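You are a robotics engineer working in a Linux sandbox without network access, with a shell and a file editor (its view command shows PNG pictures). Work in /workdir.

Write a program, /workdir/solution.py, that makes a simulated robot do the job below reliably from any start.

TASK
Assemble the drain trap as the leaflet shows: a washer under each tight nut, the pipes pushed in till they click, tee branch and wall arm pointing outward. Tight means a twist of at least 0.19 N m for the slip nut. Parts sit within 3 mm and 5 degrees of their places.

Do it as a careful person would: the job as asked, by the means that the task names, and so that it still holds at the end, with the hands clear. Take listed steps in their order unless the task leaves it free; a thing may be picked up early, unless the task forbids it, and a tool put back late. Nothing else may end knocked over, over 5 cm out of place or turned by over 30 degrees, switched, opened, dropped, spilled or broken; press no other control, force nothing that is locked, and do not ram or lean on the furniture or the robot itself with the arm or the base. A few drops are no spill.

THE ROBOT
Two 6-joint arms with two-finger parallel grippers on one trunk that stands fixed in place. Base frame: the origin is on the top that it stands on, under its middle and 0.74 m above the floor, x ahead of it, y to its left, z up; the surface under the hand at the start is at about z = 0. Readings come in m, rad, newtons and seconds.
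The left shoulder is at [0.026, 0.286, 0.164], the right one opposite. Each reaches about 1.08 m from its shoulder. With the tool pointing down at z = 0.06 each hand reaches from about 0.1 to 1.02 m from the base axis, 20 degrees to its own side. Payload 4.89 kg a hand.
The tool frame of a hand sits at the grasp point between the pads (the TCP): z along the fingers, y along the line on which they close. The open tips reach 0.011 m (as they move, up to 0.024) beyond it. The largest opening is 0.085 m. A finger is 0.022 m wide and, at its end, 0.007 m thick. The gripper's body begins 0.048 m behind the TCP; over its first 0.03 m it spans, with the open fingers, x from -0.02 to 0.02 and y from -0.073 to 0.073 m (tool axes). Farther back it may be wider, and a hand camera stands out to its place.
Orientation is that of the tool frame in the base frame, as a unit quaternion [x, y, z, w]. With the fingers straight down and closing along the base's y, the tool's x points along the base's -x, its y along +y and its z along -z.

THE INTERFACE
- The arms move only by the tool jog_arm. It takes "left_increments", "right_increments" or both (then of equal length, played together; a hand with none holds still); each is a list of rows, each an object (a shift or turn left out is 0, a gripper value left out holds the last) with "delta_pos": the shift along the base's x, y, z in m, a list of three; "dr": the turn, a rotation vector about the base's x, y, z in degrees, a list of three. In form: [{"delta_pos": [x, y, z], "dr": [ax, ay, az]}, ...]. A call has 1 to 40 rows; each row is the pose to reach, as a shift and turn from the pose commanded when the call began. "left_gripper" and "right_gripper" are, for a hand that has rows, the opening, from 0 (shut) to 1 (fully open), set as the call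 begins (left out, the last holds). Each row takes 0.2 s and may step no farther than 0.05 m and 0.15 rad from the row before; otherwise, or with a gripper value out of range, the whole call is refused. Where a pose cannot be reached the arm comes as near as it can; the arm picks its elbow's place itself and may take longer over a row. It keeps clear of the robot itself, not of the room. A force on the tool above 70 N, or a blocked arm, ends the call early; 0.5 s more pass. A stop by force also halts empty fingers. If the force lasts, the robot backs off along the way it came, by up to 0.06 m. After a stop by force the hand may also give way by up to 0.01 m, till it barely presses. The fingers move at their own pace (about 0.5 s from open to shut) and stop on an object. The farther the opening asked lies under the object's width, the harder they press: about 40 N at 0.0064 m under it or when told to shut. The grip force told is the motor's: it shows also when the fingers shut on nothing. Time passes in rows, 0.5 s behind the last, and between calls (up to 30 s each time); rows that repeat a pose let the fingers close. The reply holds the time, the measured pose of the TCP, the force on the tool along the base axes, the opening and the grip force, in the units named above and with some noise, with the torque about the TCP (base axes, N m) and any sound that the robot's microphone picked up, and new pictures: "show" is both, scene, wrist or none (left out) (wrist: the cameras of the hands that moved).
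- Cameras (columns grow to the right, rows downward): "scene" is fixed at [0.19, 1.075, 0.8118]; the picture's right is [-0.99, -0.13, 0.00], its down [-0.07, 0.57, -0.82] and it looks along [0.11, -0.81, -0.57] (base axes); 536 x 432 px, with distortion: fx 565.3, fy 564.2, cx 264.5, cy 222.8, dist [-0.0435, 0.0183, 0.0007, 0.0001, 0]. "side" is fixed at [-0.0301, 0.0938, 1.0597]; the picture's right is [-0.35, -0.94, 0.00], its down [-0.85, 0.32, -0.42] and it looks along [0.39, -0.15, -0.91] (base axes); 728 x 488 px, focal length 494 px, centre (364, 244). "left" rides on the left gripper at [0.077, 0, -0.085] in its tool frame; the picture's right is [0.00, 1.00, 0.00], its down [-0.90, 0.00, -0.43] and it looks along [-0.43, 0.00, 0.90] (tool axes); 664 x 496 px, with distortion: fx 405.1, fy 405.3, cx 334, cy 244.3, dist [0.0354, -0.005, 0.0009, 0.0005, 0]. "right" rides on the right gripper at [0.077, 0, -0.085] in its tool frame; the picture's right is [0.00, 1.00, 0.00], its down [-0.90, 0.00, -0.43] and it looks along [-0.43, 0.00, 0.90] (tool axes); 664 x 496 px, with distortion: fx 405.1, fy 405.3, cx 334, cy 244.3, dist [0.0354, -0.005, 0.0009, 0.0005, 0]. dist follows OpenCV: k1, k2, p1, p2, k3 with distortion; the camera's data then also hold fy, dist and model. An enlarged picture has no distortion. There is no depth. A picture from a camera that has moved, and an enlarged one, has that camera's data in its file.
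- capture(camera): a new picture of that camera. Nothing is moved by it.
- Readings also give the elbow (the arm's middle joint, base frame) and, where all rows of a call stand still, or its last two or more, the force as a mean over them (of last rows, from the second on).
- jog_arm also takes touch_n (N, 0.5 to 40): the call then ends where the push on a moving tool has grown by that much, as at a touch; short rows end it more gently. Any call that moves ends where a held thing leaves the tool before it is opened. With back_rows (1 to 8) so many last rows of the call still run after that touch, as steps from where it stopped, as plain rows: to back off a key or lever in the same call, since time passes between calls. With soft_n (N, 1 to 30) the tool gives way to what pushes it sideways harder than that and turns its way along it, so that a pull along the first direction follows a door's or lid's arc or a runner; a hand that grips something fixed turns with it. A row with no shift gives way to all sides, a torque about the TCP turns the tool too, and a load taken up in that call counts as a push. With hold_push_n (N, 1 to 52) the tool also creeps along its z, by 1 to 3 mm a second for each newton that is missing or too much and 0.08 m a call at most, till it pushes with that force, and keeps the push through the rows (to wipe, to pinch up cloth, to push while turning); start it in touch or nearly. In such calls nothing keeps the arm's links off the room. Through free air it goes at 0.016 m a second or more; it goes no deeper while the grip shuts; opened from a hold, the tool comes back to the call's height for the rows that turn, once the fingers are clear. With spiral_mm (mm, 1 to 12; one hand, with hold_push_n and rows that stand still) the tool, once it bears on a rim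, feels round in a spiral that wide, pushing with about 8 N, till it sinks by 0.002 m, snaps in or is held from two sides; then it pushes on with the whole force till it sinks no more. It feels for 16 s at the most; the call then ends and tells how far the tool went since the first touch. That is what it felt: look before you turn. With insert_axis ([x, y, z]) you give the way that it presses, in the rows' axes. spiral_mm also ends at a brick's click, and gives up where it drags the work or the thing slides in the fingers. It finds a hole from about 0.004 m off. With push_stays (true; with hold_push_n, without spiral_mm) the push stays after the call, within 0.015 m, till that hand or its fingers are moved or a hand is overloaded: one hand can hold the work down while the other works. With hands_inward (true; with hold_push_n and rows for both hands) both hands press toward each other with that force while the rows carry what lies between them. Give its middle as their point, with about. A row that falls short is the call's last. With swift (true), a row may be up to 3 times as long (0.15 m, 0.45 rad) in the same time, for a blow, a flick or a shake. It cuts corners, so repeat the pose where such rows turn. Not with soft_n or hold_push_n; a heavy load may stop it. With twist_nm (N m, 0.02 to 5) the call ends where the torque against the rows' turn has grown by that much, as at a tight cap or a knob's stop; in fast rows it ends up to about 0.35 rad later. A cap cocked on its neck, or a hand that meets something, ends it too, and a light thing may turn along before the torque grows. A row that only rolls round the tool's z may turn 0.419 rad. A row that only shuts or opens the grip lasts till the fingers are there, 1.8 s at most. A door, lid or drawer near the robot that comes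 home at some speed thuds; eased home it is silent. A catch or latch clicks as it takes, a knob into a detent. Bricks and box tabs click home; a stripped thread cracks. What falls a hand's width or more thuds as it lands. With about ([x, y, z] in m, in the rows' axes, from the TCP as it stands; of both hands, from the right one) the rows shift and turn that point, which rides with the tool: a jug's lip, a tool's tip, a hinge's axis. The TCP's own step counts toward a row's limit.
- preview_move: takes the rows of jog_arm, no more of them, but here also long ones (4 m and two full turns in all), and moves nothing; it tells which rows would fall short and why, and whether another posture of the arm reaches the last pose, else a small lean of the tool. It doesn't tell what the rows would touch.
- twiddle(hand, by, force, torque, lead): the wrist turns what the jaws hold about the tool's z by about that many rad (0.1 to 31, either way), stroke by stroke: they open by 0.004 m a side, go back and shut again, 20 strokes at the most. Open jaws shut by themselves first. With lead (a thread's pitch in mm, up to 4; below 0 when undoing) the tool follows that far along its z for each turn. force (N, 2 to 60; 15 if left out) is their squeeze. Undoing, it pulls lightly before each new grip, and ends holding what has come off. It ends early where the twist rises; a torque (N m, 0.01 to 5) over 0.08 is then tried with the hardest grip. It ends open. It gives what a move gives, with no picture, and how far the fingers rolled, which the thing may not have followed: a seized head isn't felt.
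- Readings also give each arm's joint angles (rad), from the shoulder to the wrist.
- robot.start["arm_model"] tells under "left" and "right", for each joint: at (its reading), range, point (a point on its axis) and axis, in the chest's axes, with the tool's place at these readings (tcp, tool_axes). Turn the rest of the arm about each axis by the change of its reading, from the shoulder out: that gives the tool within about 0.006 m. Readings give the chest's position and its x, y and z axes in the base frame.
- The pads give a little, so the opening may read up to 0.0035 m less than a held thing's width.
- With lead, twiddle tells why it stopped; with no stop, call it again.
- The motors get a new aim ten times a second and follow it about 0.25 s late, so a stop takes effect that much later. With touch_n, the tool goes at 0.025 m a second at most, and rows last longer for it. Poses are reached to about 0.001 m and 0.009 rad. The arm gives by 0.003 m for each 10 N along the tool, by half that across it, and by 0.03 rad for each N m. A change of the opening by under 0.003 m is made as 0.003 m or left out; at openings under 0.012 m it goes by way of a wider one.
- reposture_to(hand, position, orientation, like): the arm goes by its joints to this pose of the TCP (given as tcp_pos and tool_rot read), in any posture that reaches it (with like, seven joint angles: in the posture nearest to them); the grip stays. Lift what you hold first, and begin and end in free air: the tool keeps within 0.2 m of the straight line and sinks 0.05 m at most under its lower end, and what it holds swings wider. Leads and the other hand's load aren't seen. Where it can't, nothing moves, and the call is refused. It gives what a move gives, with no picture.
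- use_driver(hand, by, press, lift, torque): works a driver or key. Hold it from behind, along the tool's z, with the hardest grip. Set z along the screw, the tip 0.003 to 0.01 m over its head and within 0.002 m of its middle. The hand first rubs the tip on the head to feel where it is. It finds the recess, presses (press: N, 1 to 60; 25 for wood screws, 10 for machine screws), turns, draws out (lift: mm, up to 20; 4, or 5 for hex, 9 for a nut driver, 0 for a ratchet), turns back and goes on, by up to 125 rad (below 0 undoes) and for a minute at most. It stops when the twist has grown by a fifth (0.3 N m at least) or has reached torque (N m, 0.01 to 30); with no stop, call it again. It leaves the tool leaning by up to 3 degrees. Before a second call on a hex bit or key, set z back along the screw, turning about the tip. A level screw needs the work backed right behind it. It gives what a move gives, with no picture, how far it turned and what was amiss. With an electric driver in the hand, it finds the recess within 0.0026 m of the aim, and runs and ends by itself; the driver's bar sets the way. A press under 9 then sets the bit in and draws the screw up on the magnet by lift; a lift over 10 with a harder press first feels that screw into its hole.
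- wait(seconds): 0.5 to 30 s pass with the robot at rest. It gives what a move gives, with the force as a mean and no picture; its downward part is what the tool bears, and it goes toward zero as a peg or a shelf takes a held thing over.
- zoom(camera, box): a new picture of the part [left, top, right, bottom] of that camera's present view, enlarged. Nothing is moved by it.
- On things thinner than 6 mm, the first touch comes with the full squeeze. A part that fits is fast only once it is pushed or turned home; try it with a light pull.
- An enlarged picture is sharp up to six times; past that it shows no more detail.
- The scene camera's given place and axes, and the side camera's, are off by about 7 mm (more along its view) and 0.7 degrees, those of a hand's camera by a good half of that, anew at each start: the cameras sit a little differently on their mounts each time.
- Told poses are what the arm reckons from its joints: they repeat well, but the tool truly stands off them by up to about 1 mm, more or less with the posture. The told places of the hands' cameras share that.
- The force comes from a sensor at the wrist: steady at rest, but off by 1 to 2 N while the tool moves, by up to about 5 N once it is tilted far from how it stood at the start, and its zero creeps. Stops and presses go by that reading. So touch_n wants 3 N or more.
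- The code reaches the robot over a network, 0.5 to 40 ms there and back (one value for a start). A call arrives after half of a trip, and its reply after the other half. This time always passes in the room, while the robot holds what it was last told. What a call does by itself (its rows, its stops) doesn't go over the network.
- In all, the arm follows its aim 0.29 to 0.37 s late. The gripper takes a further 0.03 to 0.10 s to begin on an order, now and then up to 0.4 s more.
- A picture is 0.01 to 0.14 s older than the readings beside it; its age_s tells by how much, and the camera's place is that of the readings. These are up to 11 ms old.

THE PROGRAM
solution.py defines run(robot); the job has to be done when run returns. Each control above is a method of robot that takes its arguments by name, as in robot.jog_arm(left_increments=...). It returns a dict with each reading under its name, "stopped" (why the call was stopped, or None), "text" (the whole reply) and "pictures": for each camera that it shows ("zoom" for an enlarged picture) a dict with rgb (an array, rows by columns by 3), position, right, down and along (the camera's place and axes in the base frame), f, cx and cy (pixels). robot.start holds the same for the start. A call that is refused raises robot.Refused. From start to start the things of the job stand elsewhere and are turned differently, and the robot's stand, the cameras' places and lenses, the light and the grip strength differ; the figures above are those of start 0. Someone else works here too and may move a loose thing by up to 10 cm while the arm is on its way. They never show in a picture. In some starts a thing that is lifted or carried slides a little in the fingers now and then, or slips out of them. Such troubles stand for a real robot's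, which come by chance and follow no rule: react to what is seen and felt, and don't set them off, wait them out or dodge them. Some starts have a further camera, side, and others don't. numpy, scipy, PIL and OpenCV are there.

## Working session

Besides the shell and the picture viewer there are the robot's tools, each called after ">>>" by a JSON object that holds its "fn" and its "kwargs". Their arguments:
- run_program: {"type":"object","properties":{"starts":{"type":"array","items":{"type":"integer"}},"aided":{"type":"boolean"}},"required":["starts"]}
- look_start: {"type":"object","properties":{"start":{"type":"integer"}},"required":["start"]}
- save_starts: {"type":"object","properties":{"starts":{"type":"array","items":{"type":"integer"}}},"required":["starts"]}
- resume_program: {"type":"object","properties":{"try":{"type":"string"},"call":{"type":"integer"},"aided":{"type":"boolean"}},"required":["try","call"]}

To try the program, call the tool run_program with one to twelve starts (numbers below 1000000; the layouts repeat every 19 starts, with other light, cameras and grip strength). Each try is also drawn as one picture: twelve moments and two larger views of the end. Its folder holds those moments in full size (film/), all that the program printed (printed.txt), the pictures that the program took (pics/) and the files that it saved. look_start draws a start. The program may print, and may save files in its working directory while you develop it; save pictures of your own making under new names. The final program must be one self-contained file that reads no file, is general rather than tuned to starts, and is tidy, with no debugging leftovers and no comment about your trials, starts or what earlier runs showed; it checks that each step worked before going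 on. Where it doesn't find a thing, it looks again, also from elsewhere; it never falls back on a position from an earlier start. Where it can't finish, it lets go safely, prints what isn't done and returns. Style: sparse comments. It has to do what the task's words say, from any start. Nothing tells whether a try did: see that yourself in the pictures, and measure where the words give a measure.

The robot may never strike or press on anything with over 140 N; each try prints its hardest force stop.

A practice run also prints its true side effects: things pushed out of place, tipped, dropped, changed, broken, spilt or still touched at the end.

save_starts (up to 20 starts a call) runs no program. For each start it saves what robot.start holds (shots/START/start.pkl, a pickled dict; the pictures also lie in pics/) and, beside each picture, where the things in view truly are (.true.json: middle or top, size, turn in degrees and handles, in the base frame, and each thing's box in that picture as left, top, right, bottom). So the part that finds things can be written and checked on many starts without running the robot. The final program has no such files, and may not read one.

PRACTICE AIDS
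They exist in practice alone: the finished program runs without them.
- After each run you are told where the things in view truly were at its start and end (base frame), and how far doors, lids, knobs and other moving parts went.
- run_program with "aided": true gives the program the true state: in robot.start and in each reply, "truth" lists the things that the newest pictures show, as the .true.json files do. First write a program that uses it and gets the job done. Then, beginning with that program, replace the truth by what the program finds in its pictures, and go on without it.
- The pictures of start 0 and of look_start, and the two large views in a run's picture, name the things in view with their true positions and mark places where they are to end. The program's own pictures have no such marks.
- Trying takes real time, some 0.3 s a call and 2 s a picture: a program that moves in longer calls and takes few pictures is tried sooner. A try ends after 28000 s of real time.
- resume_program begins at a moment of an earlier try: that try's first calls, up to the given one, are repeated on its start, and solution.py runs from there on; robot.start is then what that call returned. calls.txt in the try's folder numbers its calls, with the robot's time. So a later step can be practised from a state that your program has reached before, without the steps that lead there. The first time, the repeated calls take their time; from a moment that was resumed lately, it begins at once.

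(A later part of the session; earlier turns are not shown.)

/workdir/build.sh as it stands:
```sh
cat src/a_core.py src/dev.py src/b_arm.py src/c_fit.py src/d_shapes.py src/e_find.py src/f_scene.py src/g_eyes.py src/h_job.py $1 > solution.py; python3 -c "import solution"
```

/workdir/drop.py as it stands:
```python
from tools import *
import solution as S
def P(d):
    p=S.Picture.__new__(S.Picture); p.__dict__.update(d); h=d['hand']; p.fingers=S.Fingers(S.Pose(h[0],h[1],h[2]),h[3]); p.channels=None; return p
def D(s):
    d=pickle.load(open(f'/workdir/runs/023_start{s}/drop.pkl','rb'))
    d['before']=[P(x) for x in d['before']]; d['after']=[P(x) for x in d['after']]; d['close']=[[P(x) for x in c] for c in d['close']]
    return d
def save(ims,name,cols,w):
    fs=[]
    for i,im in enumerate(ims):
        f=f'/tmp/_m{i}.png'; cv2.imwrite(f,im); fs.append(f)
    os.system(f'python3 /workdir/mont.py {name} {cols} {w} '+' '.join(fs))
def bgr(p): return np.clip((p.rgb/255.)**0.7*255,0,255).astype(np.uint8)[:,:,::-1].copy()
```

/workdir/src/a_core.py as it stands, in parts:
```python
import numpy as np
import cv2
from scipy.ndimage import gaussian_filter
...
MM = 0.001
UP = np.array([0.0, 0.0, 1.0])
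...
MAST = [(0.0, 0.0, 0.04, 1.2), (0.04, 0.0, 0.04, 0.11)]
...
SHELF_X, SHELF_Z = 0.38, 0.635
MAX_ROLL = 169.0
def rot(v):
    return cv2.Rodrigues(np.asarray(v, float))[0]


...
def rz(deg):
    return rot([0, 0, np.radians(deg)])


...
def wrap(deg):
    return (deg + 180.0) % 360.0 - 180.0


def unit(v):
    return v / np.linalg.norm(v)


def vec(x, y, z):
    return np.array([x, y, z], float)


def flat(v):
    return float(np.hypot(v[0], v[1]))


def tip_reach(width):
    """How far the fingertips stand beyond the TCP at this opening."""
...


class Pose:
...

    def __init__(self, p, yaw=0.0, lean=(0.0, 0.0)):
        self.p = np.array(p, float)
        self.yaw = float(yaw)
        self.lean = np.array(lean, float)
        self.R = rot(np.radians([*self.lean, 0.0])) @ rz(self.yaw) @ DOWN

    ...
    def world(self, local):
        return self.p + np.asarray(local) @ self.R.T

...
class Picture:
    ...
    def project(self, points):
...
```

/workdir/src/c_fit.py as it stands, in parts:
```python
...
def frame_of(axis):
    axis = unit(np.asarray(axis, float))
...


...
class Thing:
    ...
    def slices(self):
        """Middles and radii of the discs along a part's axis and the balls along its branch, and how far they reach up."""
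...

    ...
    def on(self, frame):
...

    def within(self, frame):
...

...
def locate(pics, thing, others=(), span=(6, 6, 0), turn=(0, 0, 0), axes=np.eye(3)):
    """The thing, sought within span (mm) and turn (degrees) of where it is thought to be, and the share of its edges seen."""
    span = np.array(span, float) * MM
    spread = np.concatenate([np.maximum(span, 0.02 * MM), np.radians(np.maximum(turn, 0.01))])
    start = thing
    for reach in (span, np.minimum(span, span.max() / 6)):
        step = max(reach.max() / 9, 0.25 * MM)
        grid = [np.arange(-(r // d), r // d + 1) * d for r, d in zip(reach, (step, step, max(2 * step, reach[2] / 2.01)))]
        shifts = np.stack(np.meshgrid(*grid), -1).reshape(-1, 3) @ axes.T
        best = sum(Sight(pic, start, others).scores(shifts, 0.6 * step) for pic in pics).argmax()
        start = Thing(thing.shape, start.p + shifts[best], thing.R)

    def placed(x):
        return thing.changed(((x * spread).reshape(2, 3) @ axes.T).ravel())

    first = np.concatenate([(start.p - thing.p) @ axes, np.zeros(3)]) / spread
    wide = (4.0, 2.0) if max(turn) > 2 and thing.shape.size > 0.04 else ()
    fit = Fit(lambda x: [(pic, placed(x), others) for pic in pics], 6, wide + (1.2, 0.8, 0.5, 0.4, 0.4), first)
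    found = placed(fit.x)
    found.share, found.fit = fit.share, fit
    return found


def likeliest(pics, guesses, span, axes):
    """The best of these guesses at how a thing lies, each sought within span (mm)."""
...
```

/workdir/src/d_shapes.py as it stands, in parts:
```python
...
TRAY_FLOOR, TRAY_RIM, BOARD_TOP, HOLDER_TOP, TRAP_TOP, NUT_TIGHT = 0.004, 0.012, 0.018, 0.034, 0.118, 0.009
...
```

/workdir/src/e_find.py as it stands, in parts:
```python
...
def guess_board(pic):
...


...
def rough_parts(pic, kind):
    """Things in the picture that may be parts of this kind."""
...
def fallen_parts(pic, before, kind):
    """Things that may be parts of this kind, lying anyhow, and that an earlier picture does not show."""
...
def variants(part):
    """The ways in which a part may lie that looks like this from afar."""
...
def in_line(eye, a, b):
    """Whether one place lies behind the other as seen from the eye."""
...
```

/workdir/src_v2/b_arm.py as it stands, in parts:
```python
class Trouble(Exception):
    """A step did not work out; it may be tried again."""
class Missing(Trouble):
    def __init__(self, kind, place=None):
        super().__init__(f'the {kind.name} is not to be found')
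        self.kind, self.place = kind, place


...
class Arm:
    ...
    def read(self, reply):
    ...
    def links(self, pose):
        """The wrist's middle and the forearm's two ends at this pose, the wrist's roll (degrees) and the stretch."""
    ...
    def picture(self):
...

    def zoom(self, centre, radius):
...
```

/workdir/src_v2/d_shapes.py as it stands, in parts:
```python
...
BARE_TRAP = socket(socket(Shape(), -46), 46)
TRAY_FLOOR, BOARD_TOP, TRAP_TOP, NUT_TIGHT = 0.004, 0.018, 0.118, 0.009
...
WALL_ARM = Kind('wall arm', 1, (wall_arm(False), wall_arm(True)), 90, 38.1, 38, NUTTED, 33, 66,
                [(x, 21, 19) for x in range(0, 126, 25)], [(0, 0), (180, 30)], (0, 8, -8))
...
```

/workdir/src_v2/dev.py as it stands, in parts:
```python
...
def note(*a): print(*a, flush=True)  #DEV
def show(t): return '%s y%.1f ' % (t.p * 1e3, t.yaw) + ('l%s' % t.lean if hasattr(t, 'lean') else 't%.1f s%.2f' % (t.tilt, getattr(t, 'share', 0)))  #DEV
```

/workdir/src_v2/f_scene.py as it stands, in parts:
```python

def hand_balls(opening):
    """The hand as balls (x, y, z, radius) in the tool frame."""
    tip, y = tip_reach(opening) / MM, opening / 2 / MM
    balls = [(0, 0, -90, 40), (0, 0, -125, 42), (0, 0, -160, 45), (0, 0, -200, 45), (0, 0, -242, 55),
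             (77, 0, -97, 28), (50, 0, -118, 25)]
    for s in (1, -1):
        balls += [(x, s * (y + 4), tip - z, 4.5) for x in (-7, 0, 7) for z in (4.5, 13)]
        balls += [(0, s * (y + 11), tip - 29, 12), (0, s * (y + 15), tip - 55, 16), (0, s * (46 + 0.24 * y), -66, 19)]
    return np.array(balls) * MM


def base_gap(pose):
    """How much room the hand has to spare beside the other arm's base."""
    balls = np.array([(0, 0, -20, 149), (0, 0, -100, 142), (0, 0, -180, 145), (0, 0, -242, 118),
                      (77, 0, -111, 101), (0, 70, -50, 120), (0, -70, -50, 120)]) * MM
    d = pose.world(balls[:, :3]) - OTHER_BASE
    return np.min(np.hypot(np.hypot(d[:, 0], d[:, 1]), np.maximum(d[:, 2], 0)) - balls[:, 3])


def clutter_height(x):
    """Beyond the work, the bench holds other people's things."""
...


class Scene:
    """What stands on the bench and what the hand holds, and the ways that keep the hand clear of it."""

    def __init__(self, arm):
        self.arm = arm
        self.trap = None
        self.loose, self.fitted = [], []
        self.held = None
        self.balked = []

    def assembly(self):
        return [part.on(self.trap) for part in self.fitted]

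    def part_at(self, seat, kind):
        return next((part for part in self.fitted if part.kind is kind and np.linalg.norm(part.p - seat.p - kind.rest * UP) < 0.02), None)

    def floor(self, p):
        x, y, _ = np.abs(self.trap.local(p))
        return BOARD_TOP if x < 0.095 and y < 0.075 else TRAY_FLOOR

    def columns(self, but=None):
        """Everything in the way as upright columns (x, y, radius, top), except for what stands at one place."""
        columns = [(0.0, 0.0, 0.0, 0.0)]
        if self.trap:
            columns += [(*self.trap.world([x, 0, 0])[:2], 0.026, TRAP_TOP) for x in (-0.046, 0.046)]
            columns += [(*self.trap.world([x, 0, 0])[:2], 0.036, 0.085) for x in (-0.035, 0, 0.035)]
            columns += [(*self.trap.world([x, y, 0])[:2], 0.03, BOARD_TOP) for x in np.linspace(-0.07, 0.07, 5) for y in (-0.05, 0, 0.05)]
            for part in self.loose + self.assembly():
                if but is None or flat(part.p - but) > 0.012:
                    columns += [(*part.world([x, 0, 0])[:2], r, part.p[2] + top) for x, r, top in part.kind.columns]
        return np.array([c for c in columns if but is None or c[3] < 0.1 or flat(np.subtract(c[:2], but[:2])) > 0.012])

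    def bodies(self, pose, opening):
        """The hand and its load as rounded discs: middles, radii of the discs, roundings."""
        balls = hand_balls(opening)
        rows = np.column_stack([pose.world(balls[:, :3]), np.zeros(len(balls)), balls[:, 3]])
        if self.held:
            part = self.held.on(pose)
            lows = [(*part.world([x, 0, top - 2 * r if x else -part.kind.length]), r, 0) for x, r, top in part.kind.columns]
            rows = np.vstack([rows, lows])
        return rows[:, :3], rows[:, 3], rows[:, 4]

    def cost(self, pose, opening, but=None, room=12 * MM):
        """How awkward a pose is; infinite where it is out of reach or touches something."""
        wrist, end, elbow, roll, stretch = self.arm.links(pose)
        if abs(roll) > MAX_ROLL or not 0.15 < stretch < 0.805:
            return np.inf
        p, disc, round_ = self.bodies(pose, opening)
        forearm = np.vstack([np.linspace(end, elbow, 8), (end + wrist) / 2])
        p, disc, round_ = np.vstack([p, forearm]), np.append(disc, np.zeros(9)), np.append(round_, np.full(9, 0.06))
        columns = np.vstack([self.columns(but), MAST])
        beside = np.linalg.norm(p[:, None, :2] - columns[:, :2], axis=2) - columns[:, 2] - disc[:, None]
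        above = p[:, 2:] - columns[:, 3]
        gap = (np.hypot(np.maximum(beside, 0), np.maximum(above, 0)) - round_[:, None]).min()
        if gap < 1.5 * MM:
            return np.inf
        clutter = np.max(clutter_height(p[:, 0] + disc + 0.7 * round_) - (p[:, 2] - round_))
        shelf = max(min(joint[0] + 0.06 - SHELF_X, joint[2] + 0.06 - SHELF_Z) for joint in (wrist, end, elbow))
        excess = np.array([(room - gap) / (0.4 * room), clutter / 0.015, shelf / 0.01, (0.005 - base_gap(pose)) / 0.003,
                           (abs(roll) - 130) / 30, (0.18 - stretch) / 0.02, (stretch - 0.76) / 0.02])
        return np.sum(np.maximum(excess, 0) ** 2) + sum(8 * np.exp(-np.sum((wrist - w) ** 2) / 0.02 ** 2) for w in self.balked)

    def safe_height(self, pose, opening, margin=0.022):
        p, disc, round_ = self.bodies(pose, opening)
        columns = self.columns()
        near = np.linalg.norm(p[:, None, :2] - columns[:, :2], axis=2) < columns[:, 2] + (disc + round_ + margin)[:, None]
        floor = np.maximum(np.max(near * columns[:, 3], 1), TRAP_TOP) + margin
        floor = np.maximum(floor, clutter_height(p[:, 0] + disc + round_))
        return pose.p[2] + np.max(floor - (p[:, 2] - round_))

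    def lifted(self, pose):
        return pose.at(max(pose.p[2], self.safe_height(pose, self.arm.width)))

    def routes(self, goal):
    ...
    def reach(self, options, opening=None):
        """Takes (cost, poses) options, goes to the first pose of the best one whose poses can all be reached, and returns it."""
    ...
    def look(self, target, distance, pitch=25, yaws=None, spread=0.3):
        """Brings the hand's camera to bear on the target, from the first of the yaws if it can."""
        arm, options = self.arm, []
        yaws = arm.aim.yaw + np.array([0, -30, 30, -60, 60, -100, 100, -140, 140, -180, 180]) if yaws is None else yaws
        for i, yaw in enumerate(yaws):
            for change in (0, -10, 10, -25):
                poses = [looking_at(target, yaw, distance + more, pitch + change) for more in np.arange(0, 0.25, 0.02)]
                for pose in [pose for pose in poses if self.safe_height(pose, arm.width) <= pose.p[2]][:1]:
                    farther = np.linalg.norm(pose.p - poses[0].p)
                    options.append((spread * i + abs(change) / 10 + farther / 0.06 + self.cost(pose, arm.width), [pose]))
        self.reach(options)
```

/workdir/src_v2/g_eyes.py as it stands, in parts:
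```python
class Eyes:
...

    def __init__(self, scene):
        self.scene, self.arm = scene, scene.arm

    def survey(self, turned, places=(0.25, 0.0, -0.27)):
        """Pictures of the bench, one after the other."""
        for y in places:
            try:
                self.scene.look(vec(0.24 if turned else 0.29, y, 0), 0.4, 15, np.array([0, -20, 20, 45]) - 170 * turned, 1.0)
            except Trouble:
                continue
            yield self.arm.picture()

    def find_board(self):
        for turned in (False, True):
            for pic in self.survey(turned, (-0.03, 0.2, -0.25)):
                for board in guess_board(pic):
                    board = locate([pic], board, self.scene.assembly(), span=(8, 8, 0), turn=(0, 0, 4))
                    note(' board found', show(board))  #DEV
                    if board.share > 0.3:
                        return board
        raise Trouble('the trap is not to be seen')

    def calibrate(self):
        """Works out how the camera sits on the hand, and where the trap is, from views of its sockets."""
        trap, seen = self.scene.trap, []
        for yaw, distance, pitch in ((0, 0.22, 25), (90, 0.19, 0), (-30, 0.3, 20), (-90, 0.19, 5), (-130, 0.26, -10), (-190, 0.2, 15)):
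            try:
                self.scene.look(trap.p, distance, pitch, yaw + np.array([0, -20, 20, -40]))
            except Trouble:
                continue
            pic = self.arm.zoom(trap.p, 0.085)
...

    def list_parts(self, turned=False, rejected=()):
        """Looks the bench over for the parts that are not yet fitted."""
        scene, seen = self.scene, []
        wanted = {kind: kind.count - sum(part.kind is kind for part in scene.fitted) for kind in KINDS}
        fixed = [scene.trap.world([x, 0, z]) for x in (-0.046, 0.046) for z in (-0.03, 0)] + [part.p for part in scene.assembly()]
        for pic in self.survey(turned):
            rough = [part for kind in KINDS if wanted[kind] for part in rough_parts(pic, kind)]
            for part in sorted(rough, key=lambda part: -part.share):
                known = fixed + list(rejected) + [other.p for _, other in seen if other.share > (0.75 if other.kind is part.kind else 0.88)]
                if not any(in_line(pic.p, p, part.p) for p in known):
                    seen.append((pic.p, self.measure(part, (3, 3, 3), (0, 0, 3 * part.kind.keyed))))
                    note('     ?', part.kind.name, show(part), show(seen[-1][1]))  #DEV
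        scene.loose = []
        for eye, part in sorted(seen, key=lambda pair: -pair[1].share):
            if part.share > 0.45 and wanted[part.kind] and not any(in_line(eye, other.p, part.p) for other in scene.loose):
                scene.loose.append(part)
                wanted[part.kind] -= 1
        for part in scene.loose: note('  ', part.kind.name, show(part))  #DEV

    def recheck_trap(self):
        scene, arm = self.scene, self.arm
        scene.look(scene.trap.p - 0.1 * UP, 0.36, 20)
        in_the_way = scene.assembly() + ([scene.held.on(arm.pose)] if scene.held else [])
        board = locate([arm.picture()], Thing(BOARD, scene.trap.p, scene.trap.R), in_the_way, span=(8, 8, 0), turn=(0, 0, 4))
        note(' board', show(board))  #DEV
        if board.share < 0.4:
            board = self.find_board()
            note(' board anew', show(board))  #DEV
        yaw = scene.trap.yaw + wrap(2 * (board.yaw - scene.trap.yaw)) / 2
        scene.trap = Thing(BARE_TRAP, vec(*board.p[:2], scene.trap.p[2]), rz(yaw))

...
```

```bash
cd /workdir && python3 - <<'EOF'
def sub(f,a,b,n=1):
    s=open(f).read(); assert s.count(a)>=1,(f,a); open(f,'w').write(s.replace(a,b,n))
sub('src/c_fit.py',"thing.shape.size > 0.04","thing.shape.size > 0.032")
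f='src/f_scene.py'
s=open(f).read()
a=s.index('class Scene:'); b=s.index('    def safe_height')
s=s[:a]+'''class Scene:
    """What stands on the bench and what the hand holds, and the ways that keep the hand clear of it."""

    def __init__(self, arm):
        self.arm = arm
        self.trap = None
        self.loose, self.fitted, self.homes = [], [], []
        self.held = None
        self.balked = []

    def assembly(self):
        return [part.on(self.trap) for part in self.fitted]

    def part_at(self, seat, kind):
        return next((part for part in self.fitted if part.kind is kind and np.linalg.norm(part.p - seat.p - kind.rest * UP) < 0.02), None)

    def columns(self, but=None):
        """Everything in the way as upright columns (x, y, radius, top), except for what stands at one place."""
        if not self.trap:
            return np.zeros((1, 4))
        low = np.array([(x, 0, 0.036, 0.066) for x in (-0.035, 0, 0.035)] + [(x, y, 0.009, 0.08) for x in (-0.02, 0, 0.02) for y in (-0.031, 0.031)]
                       + [(x, y, 0.028, BOARD_TOP) for x in np.linspace(-0.07, 0.07, 5) for y in (-0.05, 0, 0.05)])
        low[:, :2] = self.trap.p[:2] + low[:, :2] @ self.trap.R[:2, :2].T
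        groups = [(p, [(*p[:2], 0.026, TRAP_TOP)]) for p in self.trap.world([[-0.046, 0, 0], [0.046, 0, 0]])]
        for home in self.homes:
            if home.kind.is_pipe:
                groups.append((home.p, [(*home.p[:2], 0.024, HOLDER_TOP)]))
            if home.kind is WALL_ARM:
                groups.append((home.p, [(*home.world([0.108, 0, 0])[:2], 0.02, home.p[2] - 0.015)]))
        for part in self.loose + self.assembly():
            middles, radii, rises = part.slices()
            groups.append((part.p, np.column_stack([middles[:, :2], radii, middles[:, 2] + rises])))
        return np.vstack([low] + [rows for p, rows in groups if but is None or flat(p - but) > 0.012])

    def bodies(self, pose, opening):
        """The hand and its load as rounded discs: middles, radii of the discs, roundings."""
        balls = hand_balls(opening)
        rows = np.column_stack([pose.world(balls[:, :3]), np.zeros(len(balls)), balls[:, 3]])
        if self.held:
            middles, radii, rises = self.held.on(pose).slices()
            rows = np.vstack([rows, np.column_stack([middles, radii - rises, rises])])
        return rows[:, :3], rows[:, 3], rows[:, 4]

    def cost(self, pose, opening, columns, room=12 * MM):
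        """How awkward a pose is among these columns; infinite where it is out of reach or touches something."""
        wrist, end, elbow, roll, stretch = self.arm.links(pose)
        if abs(roll) > MAX_ROLL or not 0.15 < stretch < 0.805:
            return np.inf
        p, disc, round_ = self.bodies(pose, opening)
        forearm = np.vstack([np.linspace(end, elbow, 8), (end + wrist) / 2])
        p, disc, round_ = np.vstack([p, forearm]), np.append(disc, np.zeros(9)), np.append(round_, np.full(9, 0.06))
        columns = np.vstack([columns, MAST])
        beside = np.linalg.norm(p[:, None, :2] - columns[:, :2], axis=2) - columns[:, 2] - disc[:, None]
        above = p[:, 2:] - columns[:, 3]
        gap = (np.hypot(np.maximum(beside, 0), np.maximum(above, 0)) - round_[:, None]).min()
        gap = min(gap, np.min((p[:, 2] - round_)[round_ > 0.025]) - TRAY_RIM)
        if gap < 1.5 * MM:
            return np.inf
        clutter = np.max(clutter_height(p[:, 0] + disc + 0.7 * round_) - (p[:, 2] - round_))
        shelf = max(min(joint[0] + 0.06 - SHELF_X, joint[2] + 0.06 - SHELF_Z) for joint in (wrist, end, elbow))
        excess = np.array([(room - gap) / (0.4 * room), clutter / 0.015, shelf / 0.01, (0.005 - base_gap(pose)) / 0.003,
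                           (abs(roll) - 130) / 30, (0.18 - stretch) / 0.02, (stretch - 0.76) / 0.02])
        ends = np.vstack([wrist, fingertips(pose, opening)])
        return np.sum(np.maximum(excess, 0) ** 2) + sum(12 * np.exp(-np.sum((ends - at) ** 2, 1).min() / 0.017 ** 2) for at in self.balked)

'''+s[b:]
s=s.replace('''def base_gap(''','''def fingertips(pose, opening):
    return pose.world([(0, sign * (opening / 2 + 4 * MM), tip_reach(opening)) for sign in (1, -1)])


def base_gap(''')
s=s.replace("        arm, options = self.arm, []\n","        arm, columns, options = self.arm, self.columns(), []\n")
s=s.replace("self.cost(pose, arm.width), [pose]))\n        self.reach(options)","self.cost(pose, arm.width, columns), [pose]))\n        self.reach([option for option in options if option[0] < 25])")
open(f,'w').write(s)

f='src/g_eyes.py'
s=open(f).read()
a=s.index('    def __init__'); b=s.index('    def find_board')
s=s[:a]+'''    def __init__(self, scene):
        self.scene, self.arm = scene, scene.arm
        self.before = {}

    def survey(self, places=(0.25, 0.0, -0.27), yaws=(-170, 0)):
        """Pictures of the bench, one after the other, each with the name of its view."""
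        for yaw in yaws:
            for y in places:
                try:
                    self.scene.look(vec(0.24 if yaw else 0.29, y, 0), 0.4, 15, yaw + np.array([0, -20, 20, 45]), 1.0)
                except Trouble:
                    continue
                yield (yaw, y), self.arm.picture()
            places = places[::-1]

'''+s[b:]
a=s.index('    def find_board'); b=s.index('    def calibrate')
s=s[:a]+'''    def find_board(self):
        for _, pic in self.survey((-0.03, 0.2, -0.25), (0, -170)):
            for board in guess_board(pic):
                board = locate([pic], board, self.scene.assembly(), span=(8, 8, 0), turn=(0, 0, 4))
                note(' board found', show(board))  #DEV
                if board.share > 0.3:
                    return board
        raise Trouble('the trap is not to be seen')

'''+s[b:]
a=s.index('    def list_parts'); b=s.index('    def recheck_trap')
s=s[:a]+'''    def list_parts(self):
        """Looks the bench over for the parts as they are laid out."""
        scene, seen = self.scene, []
        wanted = {kind: kind.count for kind in KINDS}
        sockets = [scene.trap.world([x, 0, z]) for x in (-0.046, 0.046) for z in (-0.03, 0)]
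        for view, pic in self.survey():
            self.before[view] = pic
            for part in sorted((part for kind in KINDS for part in rough_parts(pic, kind)), key=lambda part: -part.share):
                known = sockets + [other.p for _, other in seen if other.share > (0.75 if other.kind is part.kind else 0.85)]
                if not any(in_line(pic.p, p, part.p) for p in known):
                    seen.append((pic.p, self.measure(part, (3, 3, 3), (0, 0, 3 * part.kind.keyed))))
                    note('     ?', part.kind.name, show(part), show(seen[-1][1]))  #DEV
        scene.loose = []
        for eye, part in sorted(seen, key=lambda pair: -pair[1].share):
            if part.share > 0.55 and wanted[part.kind] and not any(in_line(eye, other.p, part.p) for other in scene.loose):
                scene.loose.append(part)
                wanted[part.kind] -= 1
        scene.homes = list(scene.loose)
        for part in scene.loose: note('  ', part.kind.name, show(part))  #DEV

    def glance(self, guess):
        """How a part would lie there, by one enlarged picture; the distance to it stays uncertain."""
        pic = self.arm.zoom(guess.middle, guess.shape.size + 0.02)
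        part = likeliest([pic], variants(guess), (12, 12, 24), frame_of(pic.p - guess.middle))
        part.ray = pic.p - part.middle
        note('  glance', part.kind.name, show(guess), '->', show(part))  #DEV
        return part

    def examine(self, part):
        """The whole pose of a part, from two close views."""
        pics = []
        for pitch, turns in ((25, (0, -30, 30, -60, 60, -100, 100, -140, 140)), (5, (-90, 90, -60, 60, -130, 130, 180, -180, 0))):
            self.scene.look(part.middle, 0.17 + part.shape.size, pitch, self.arm.aim.yaw + np.array(turns))
            pics.append(self.arm.zoom(part.middle, part.shape.size + 0.03))
        part = likeliest(pics, variants(part), (3, 3, 21), frame_of(part.ray))
        part.views = pics
        note('  examined', part.kind.name, show(part))  #DEV
        return part

    def sightings(self, kind, hint):
        """Whatever may be an unlisted part of this kind: first where the hint has it, then all over the bench."""
        scene = self.scene
        places = sorted((0.25, 0.0, -0.27), key=lambda y: abs(y - self.arm.aim.p[1]))
        if hint:
            with suppress(Trouble):
                scene.look(hint.middle, 0.26, 15)
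                yield self.glance(hint)
        for view, pic in self.survey(places):
            known, parts = [part.middle for part in scene.loose + scene.assembly() if part.kind is kind], []
            for guess in fallen_parts(pic, self.before.get(view, pic), kind)[:4] + list(rough_parts(pic, kind)):
                if not any(in_line(pic.p, p, guess.middle) for p in known):
                    parts.append(self.glance(guess))
                    known += [guess.middle] * int(parts[-1].share > 0.6)
            yield from sorted(parts, key=lambda part: -part.share)

    def search(self, kind, hint=None):
        """Lists anew a part that has slipped from the fingers or is not where it was."""
        scene, found, tried = self.scene, [], []
        for part in self.sightings(kind, hint):
            if part.share < 0.45 or any(np.linalg.norm(part.middle - p) < 0.006 for p in tried):
                continue
            tried.append(part.middle)
            with suppress(Trouble):
                part = self.examine(part)
                if not any(np.linalg.norm(part.middle - other.middle) < 0.006 for other in scene.loose + scene.assembly()):
                    found.append(part)
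            if found and found[-1].share > 0.56:
                break
        scene.loose += sorted((part for part in found if part.share > 0.45), key=lambda part: part.share)[-1:]

'''+s[b:]
a=s.index("        yaw = scene.trap.yaw + wrap(2 *"); 
s=s[:a]+'''        turn = wrap(2 * (board.yaw - scene.trap.yaw)) / 2
        if flat(board.p - scene.trap.p) > 2.5 * MM or abs(turn) > 1.2:
            scene.trap = Thing(BARE_TRAP, vec(*board.p[:2], scene.trap.p[2]), rz(scene.trap.yaw + turn))

    def measure(self, thing, span, turn=(0, 0, 0), axes=np.eye(3), others=()):
        pic = self.arm.zoom(thing.middle, thing.shape.size + (max(span) + 3) * MM)
        return locate([pic], thing, others, span, turn, axes)

    def measure_held(self, slack):
        """Looks how the part sits between the fingers; slack (mm) is how far it may have slid."""
        scene, pose = self.scene, self.arm.pose
        guess, y = scene.held.on(pose), pose.R[:, 1]
        axes = np.stack([unit(np.cross(y, UP)), y, unit(np.cross(np.cross(y, UP), y))], 1)
        part = self.measure(guess, (slack, 1.5, slack), (0.7, slack, 3 * guess.kind.keyed), axes)
        if part.share < 0.55 and slack > 5:
            swung = [Thing(guess.shape, pose.p + rot(y * a) @ (guess.p - pose.p), rot(y * a) @ guess.R) for a in np.arange(-0.6, 0.61, 0.12)]
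            part = max(part, likeliest([part.pics[0]], swung, (15, 1.5, 18), axes), key=lambda part: part.share)
        note(' held', show(part), 'change', (part.within(pose).p - scene.held.p) * 1e3)  #DEV
        if part.share > 0.42:
            scene.held = part.within(pose)
        return part.share > 0.42
'''
s=s.replace("        part.views = pics\n","")
open(f,'w').write(s)
sub('src/c_fit.py',"    found.share, found.fit = fit.share, fit\n","    found.share, found.pics = fit.share, pics\n    found.fit = fit  #DEV\n")
sub('src/a_core.py',"import numpy as np\n","from contextlib import suppress\n\nimport numpy as np\n")
sub('src/b_arm.py','''    def __init__(self, kind, place=None):
        super().__init__(f'the {kind.name} is not to be found')
        self.kind, self.place = kind, place
''','''    def __init__(self, kind, hint=None):
        super().__init__(f'the {kind.name} is not to be found')
        self.kind, self.hint = kind, hint
''')
EOF
```

```text
(no output)
```

```bash
cd /workdir && python3 - <<'EOF'
def sub(f,a,b,n=1):
    s=open(f).read(); assert s.count(a)>=1,(f,a); open(f,'w').write(s.replace(a,b,n))
f='src/f_scene.py'
sub(f,"""        p, disc, round_ = np.vstack([p, forearm]), np.append(disc, np.zeros(9)), np.append(round_, np.full(9, 0.06))
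""","""        p, disc, round_ = np.vstack([forearm, p]), np.append(np.zeros(9), disc), np.append(np.full(9, 0.06), round_)
""")
sub(f,"np.min((p[:, 2] - round_)[round_ > 0.025]) - TRAY_RIM)","np.min((p[:, 2] - round_)[:9 + len(HAND_BODY)]) - TRAY_RIM)")
sub(f,"""def hand_balls(opening):""","""HAND_BODY = [(0, 0, -90, 38), (0, 0, -125, 42), (0, 0, -160, 45), (0, 0, -200, 45), (0, 0, -242, 55), (77, 0, -97, 28), (50, 0, -118, 25)]


def hand_balls(opening):""")
sub(f,"""    balls = [(0, 0, -90, 40), (0, 0, -125, 42), (0, 0, -160, 45), (0, 0, -200, 45), (0, 0, -242, 55),
             (77, 0, -97, 28), (50, 0, -118, 25)]
""","""    balls = list(HAND_BODY)
""")
EOF
cat src/a_core.py src/dev.py src/b_arm.py src/c_fit.py src/d_shapes.py src/e_find.py src/f_scene.py src/g_eyes.py > solution.py
python3 - <<'EOF'
import sys; sys.path.insert(0,'/workdir')
from drop import *
ims=[]
d=D(9); T=S.Thing(S.BARE_TRAP,d['trap'][0],rz(d['trap'][1]))
def box(im,p,x0,x1,y0,y1,z,col):
    q=p.project(T.world(np.array([(x0,y0,z-118),(x1,y0,z-118),(x1,y1,z-118),(x0,y1,z-118)])*MM)); cv2.polylines(im,[(q*3).astype(np.int32)],True,col,1)
for p in (d['before'][1],d['before'][4],d['before'][0],d['before'][2],d['before'][3],d['before'][5]):
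    im=cv2.resize(bgr(p),None,fx=3,fy=3,interpolation=cv2.INTER_CUBIC)
    for s in (1,-1): box(im,p,-30,30,s*22,s*38,70,(0,255,0))
    c=(p.project(T.p-0.05*UP)*3).astype(int); im=cv2.getRectSubPix(im,(660,560),(float(c[0]),float(c[1]))); ims.append(im)
save(ims,'m1.png',3,660)
EOF
```

```text
(no output)
```

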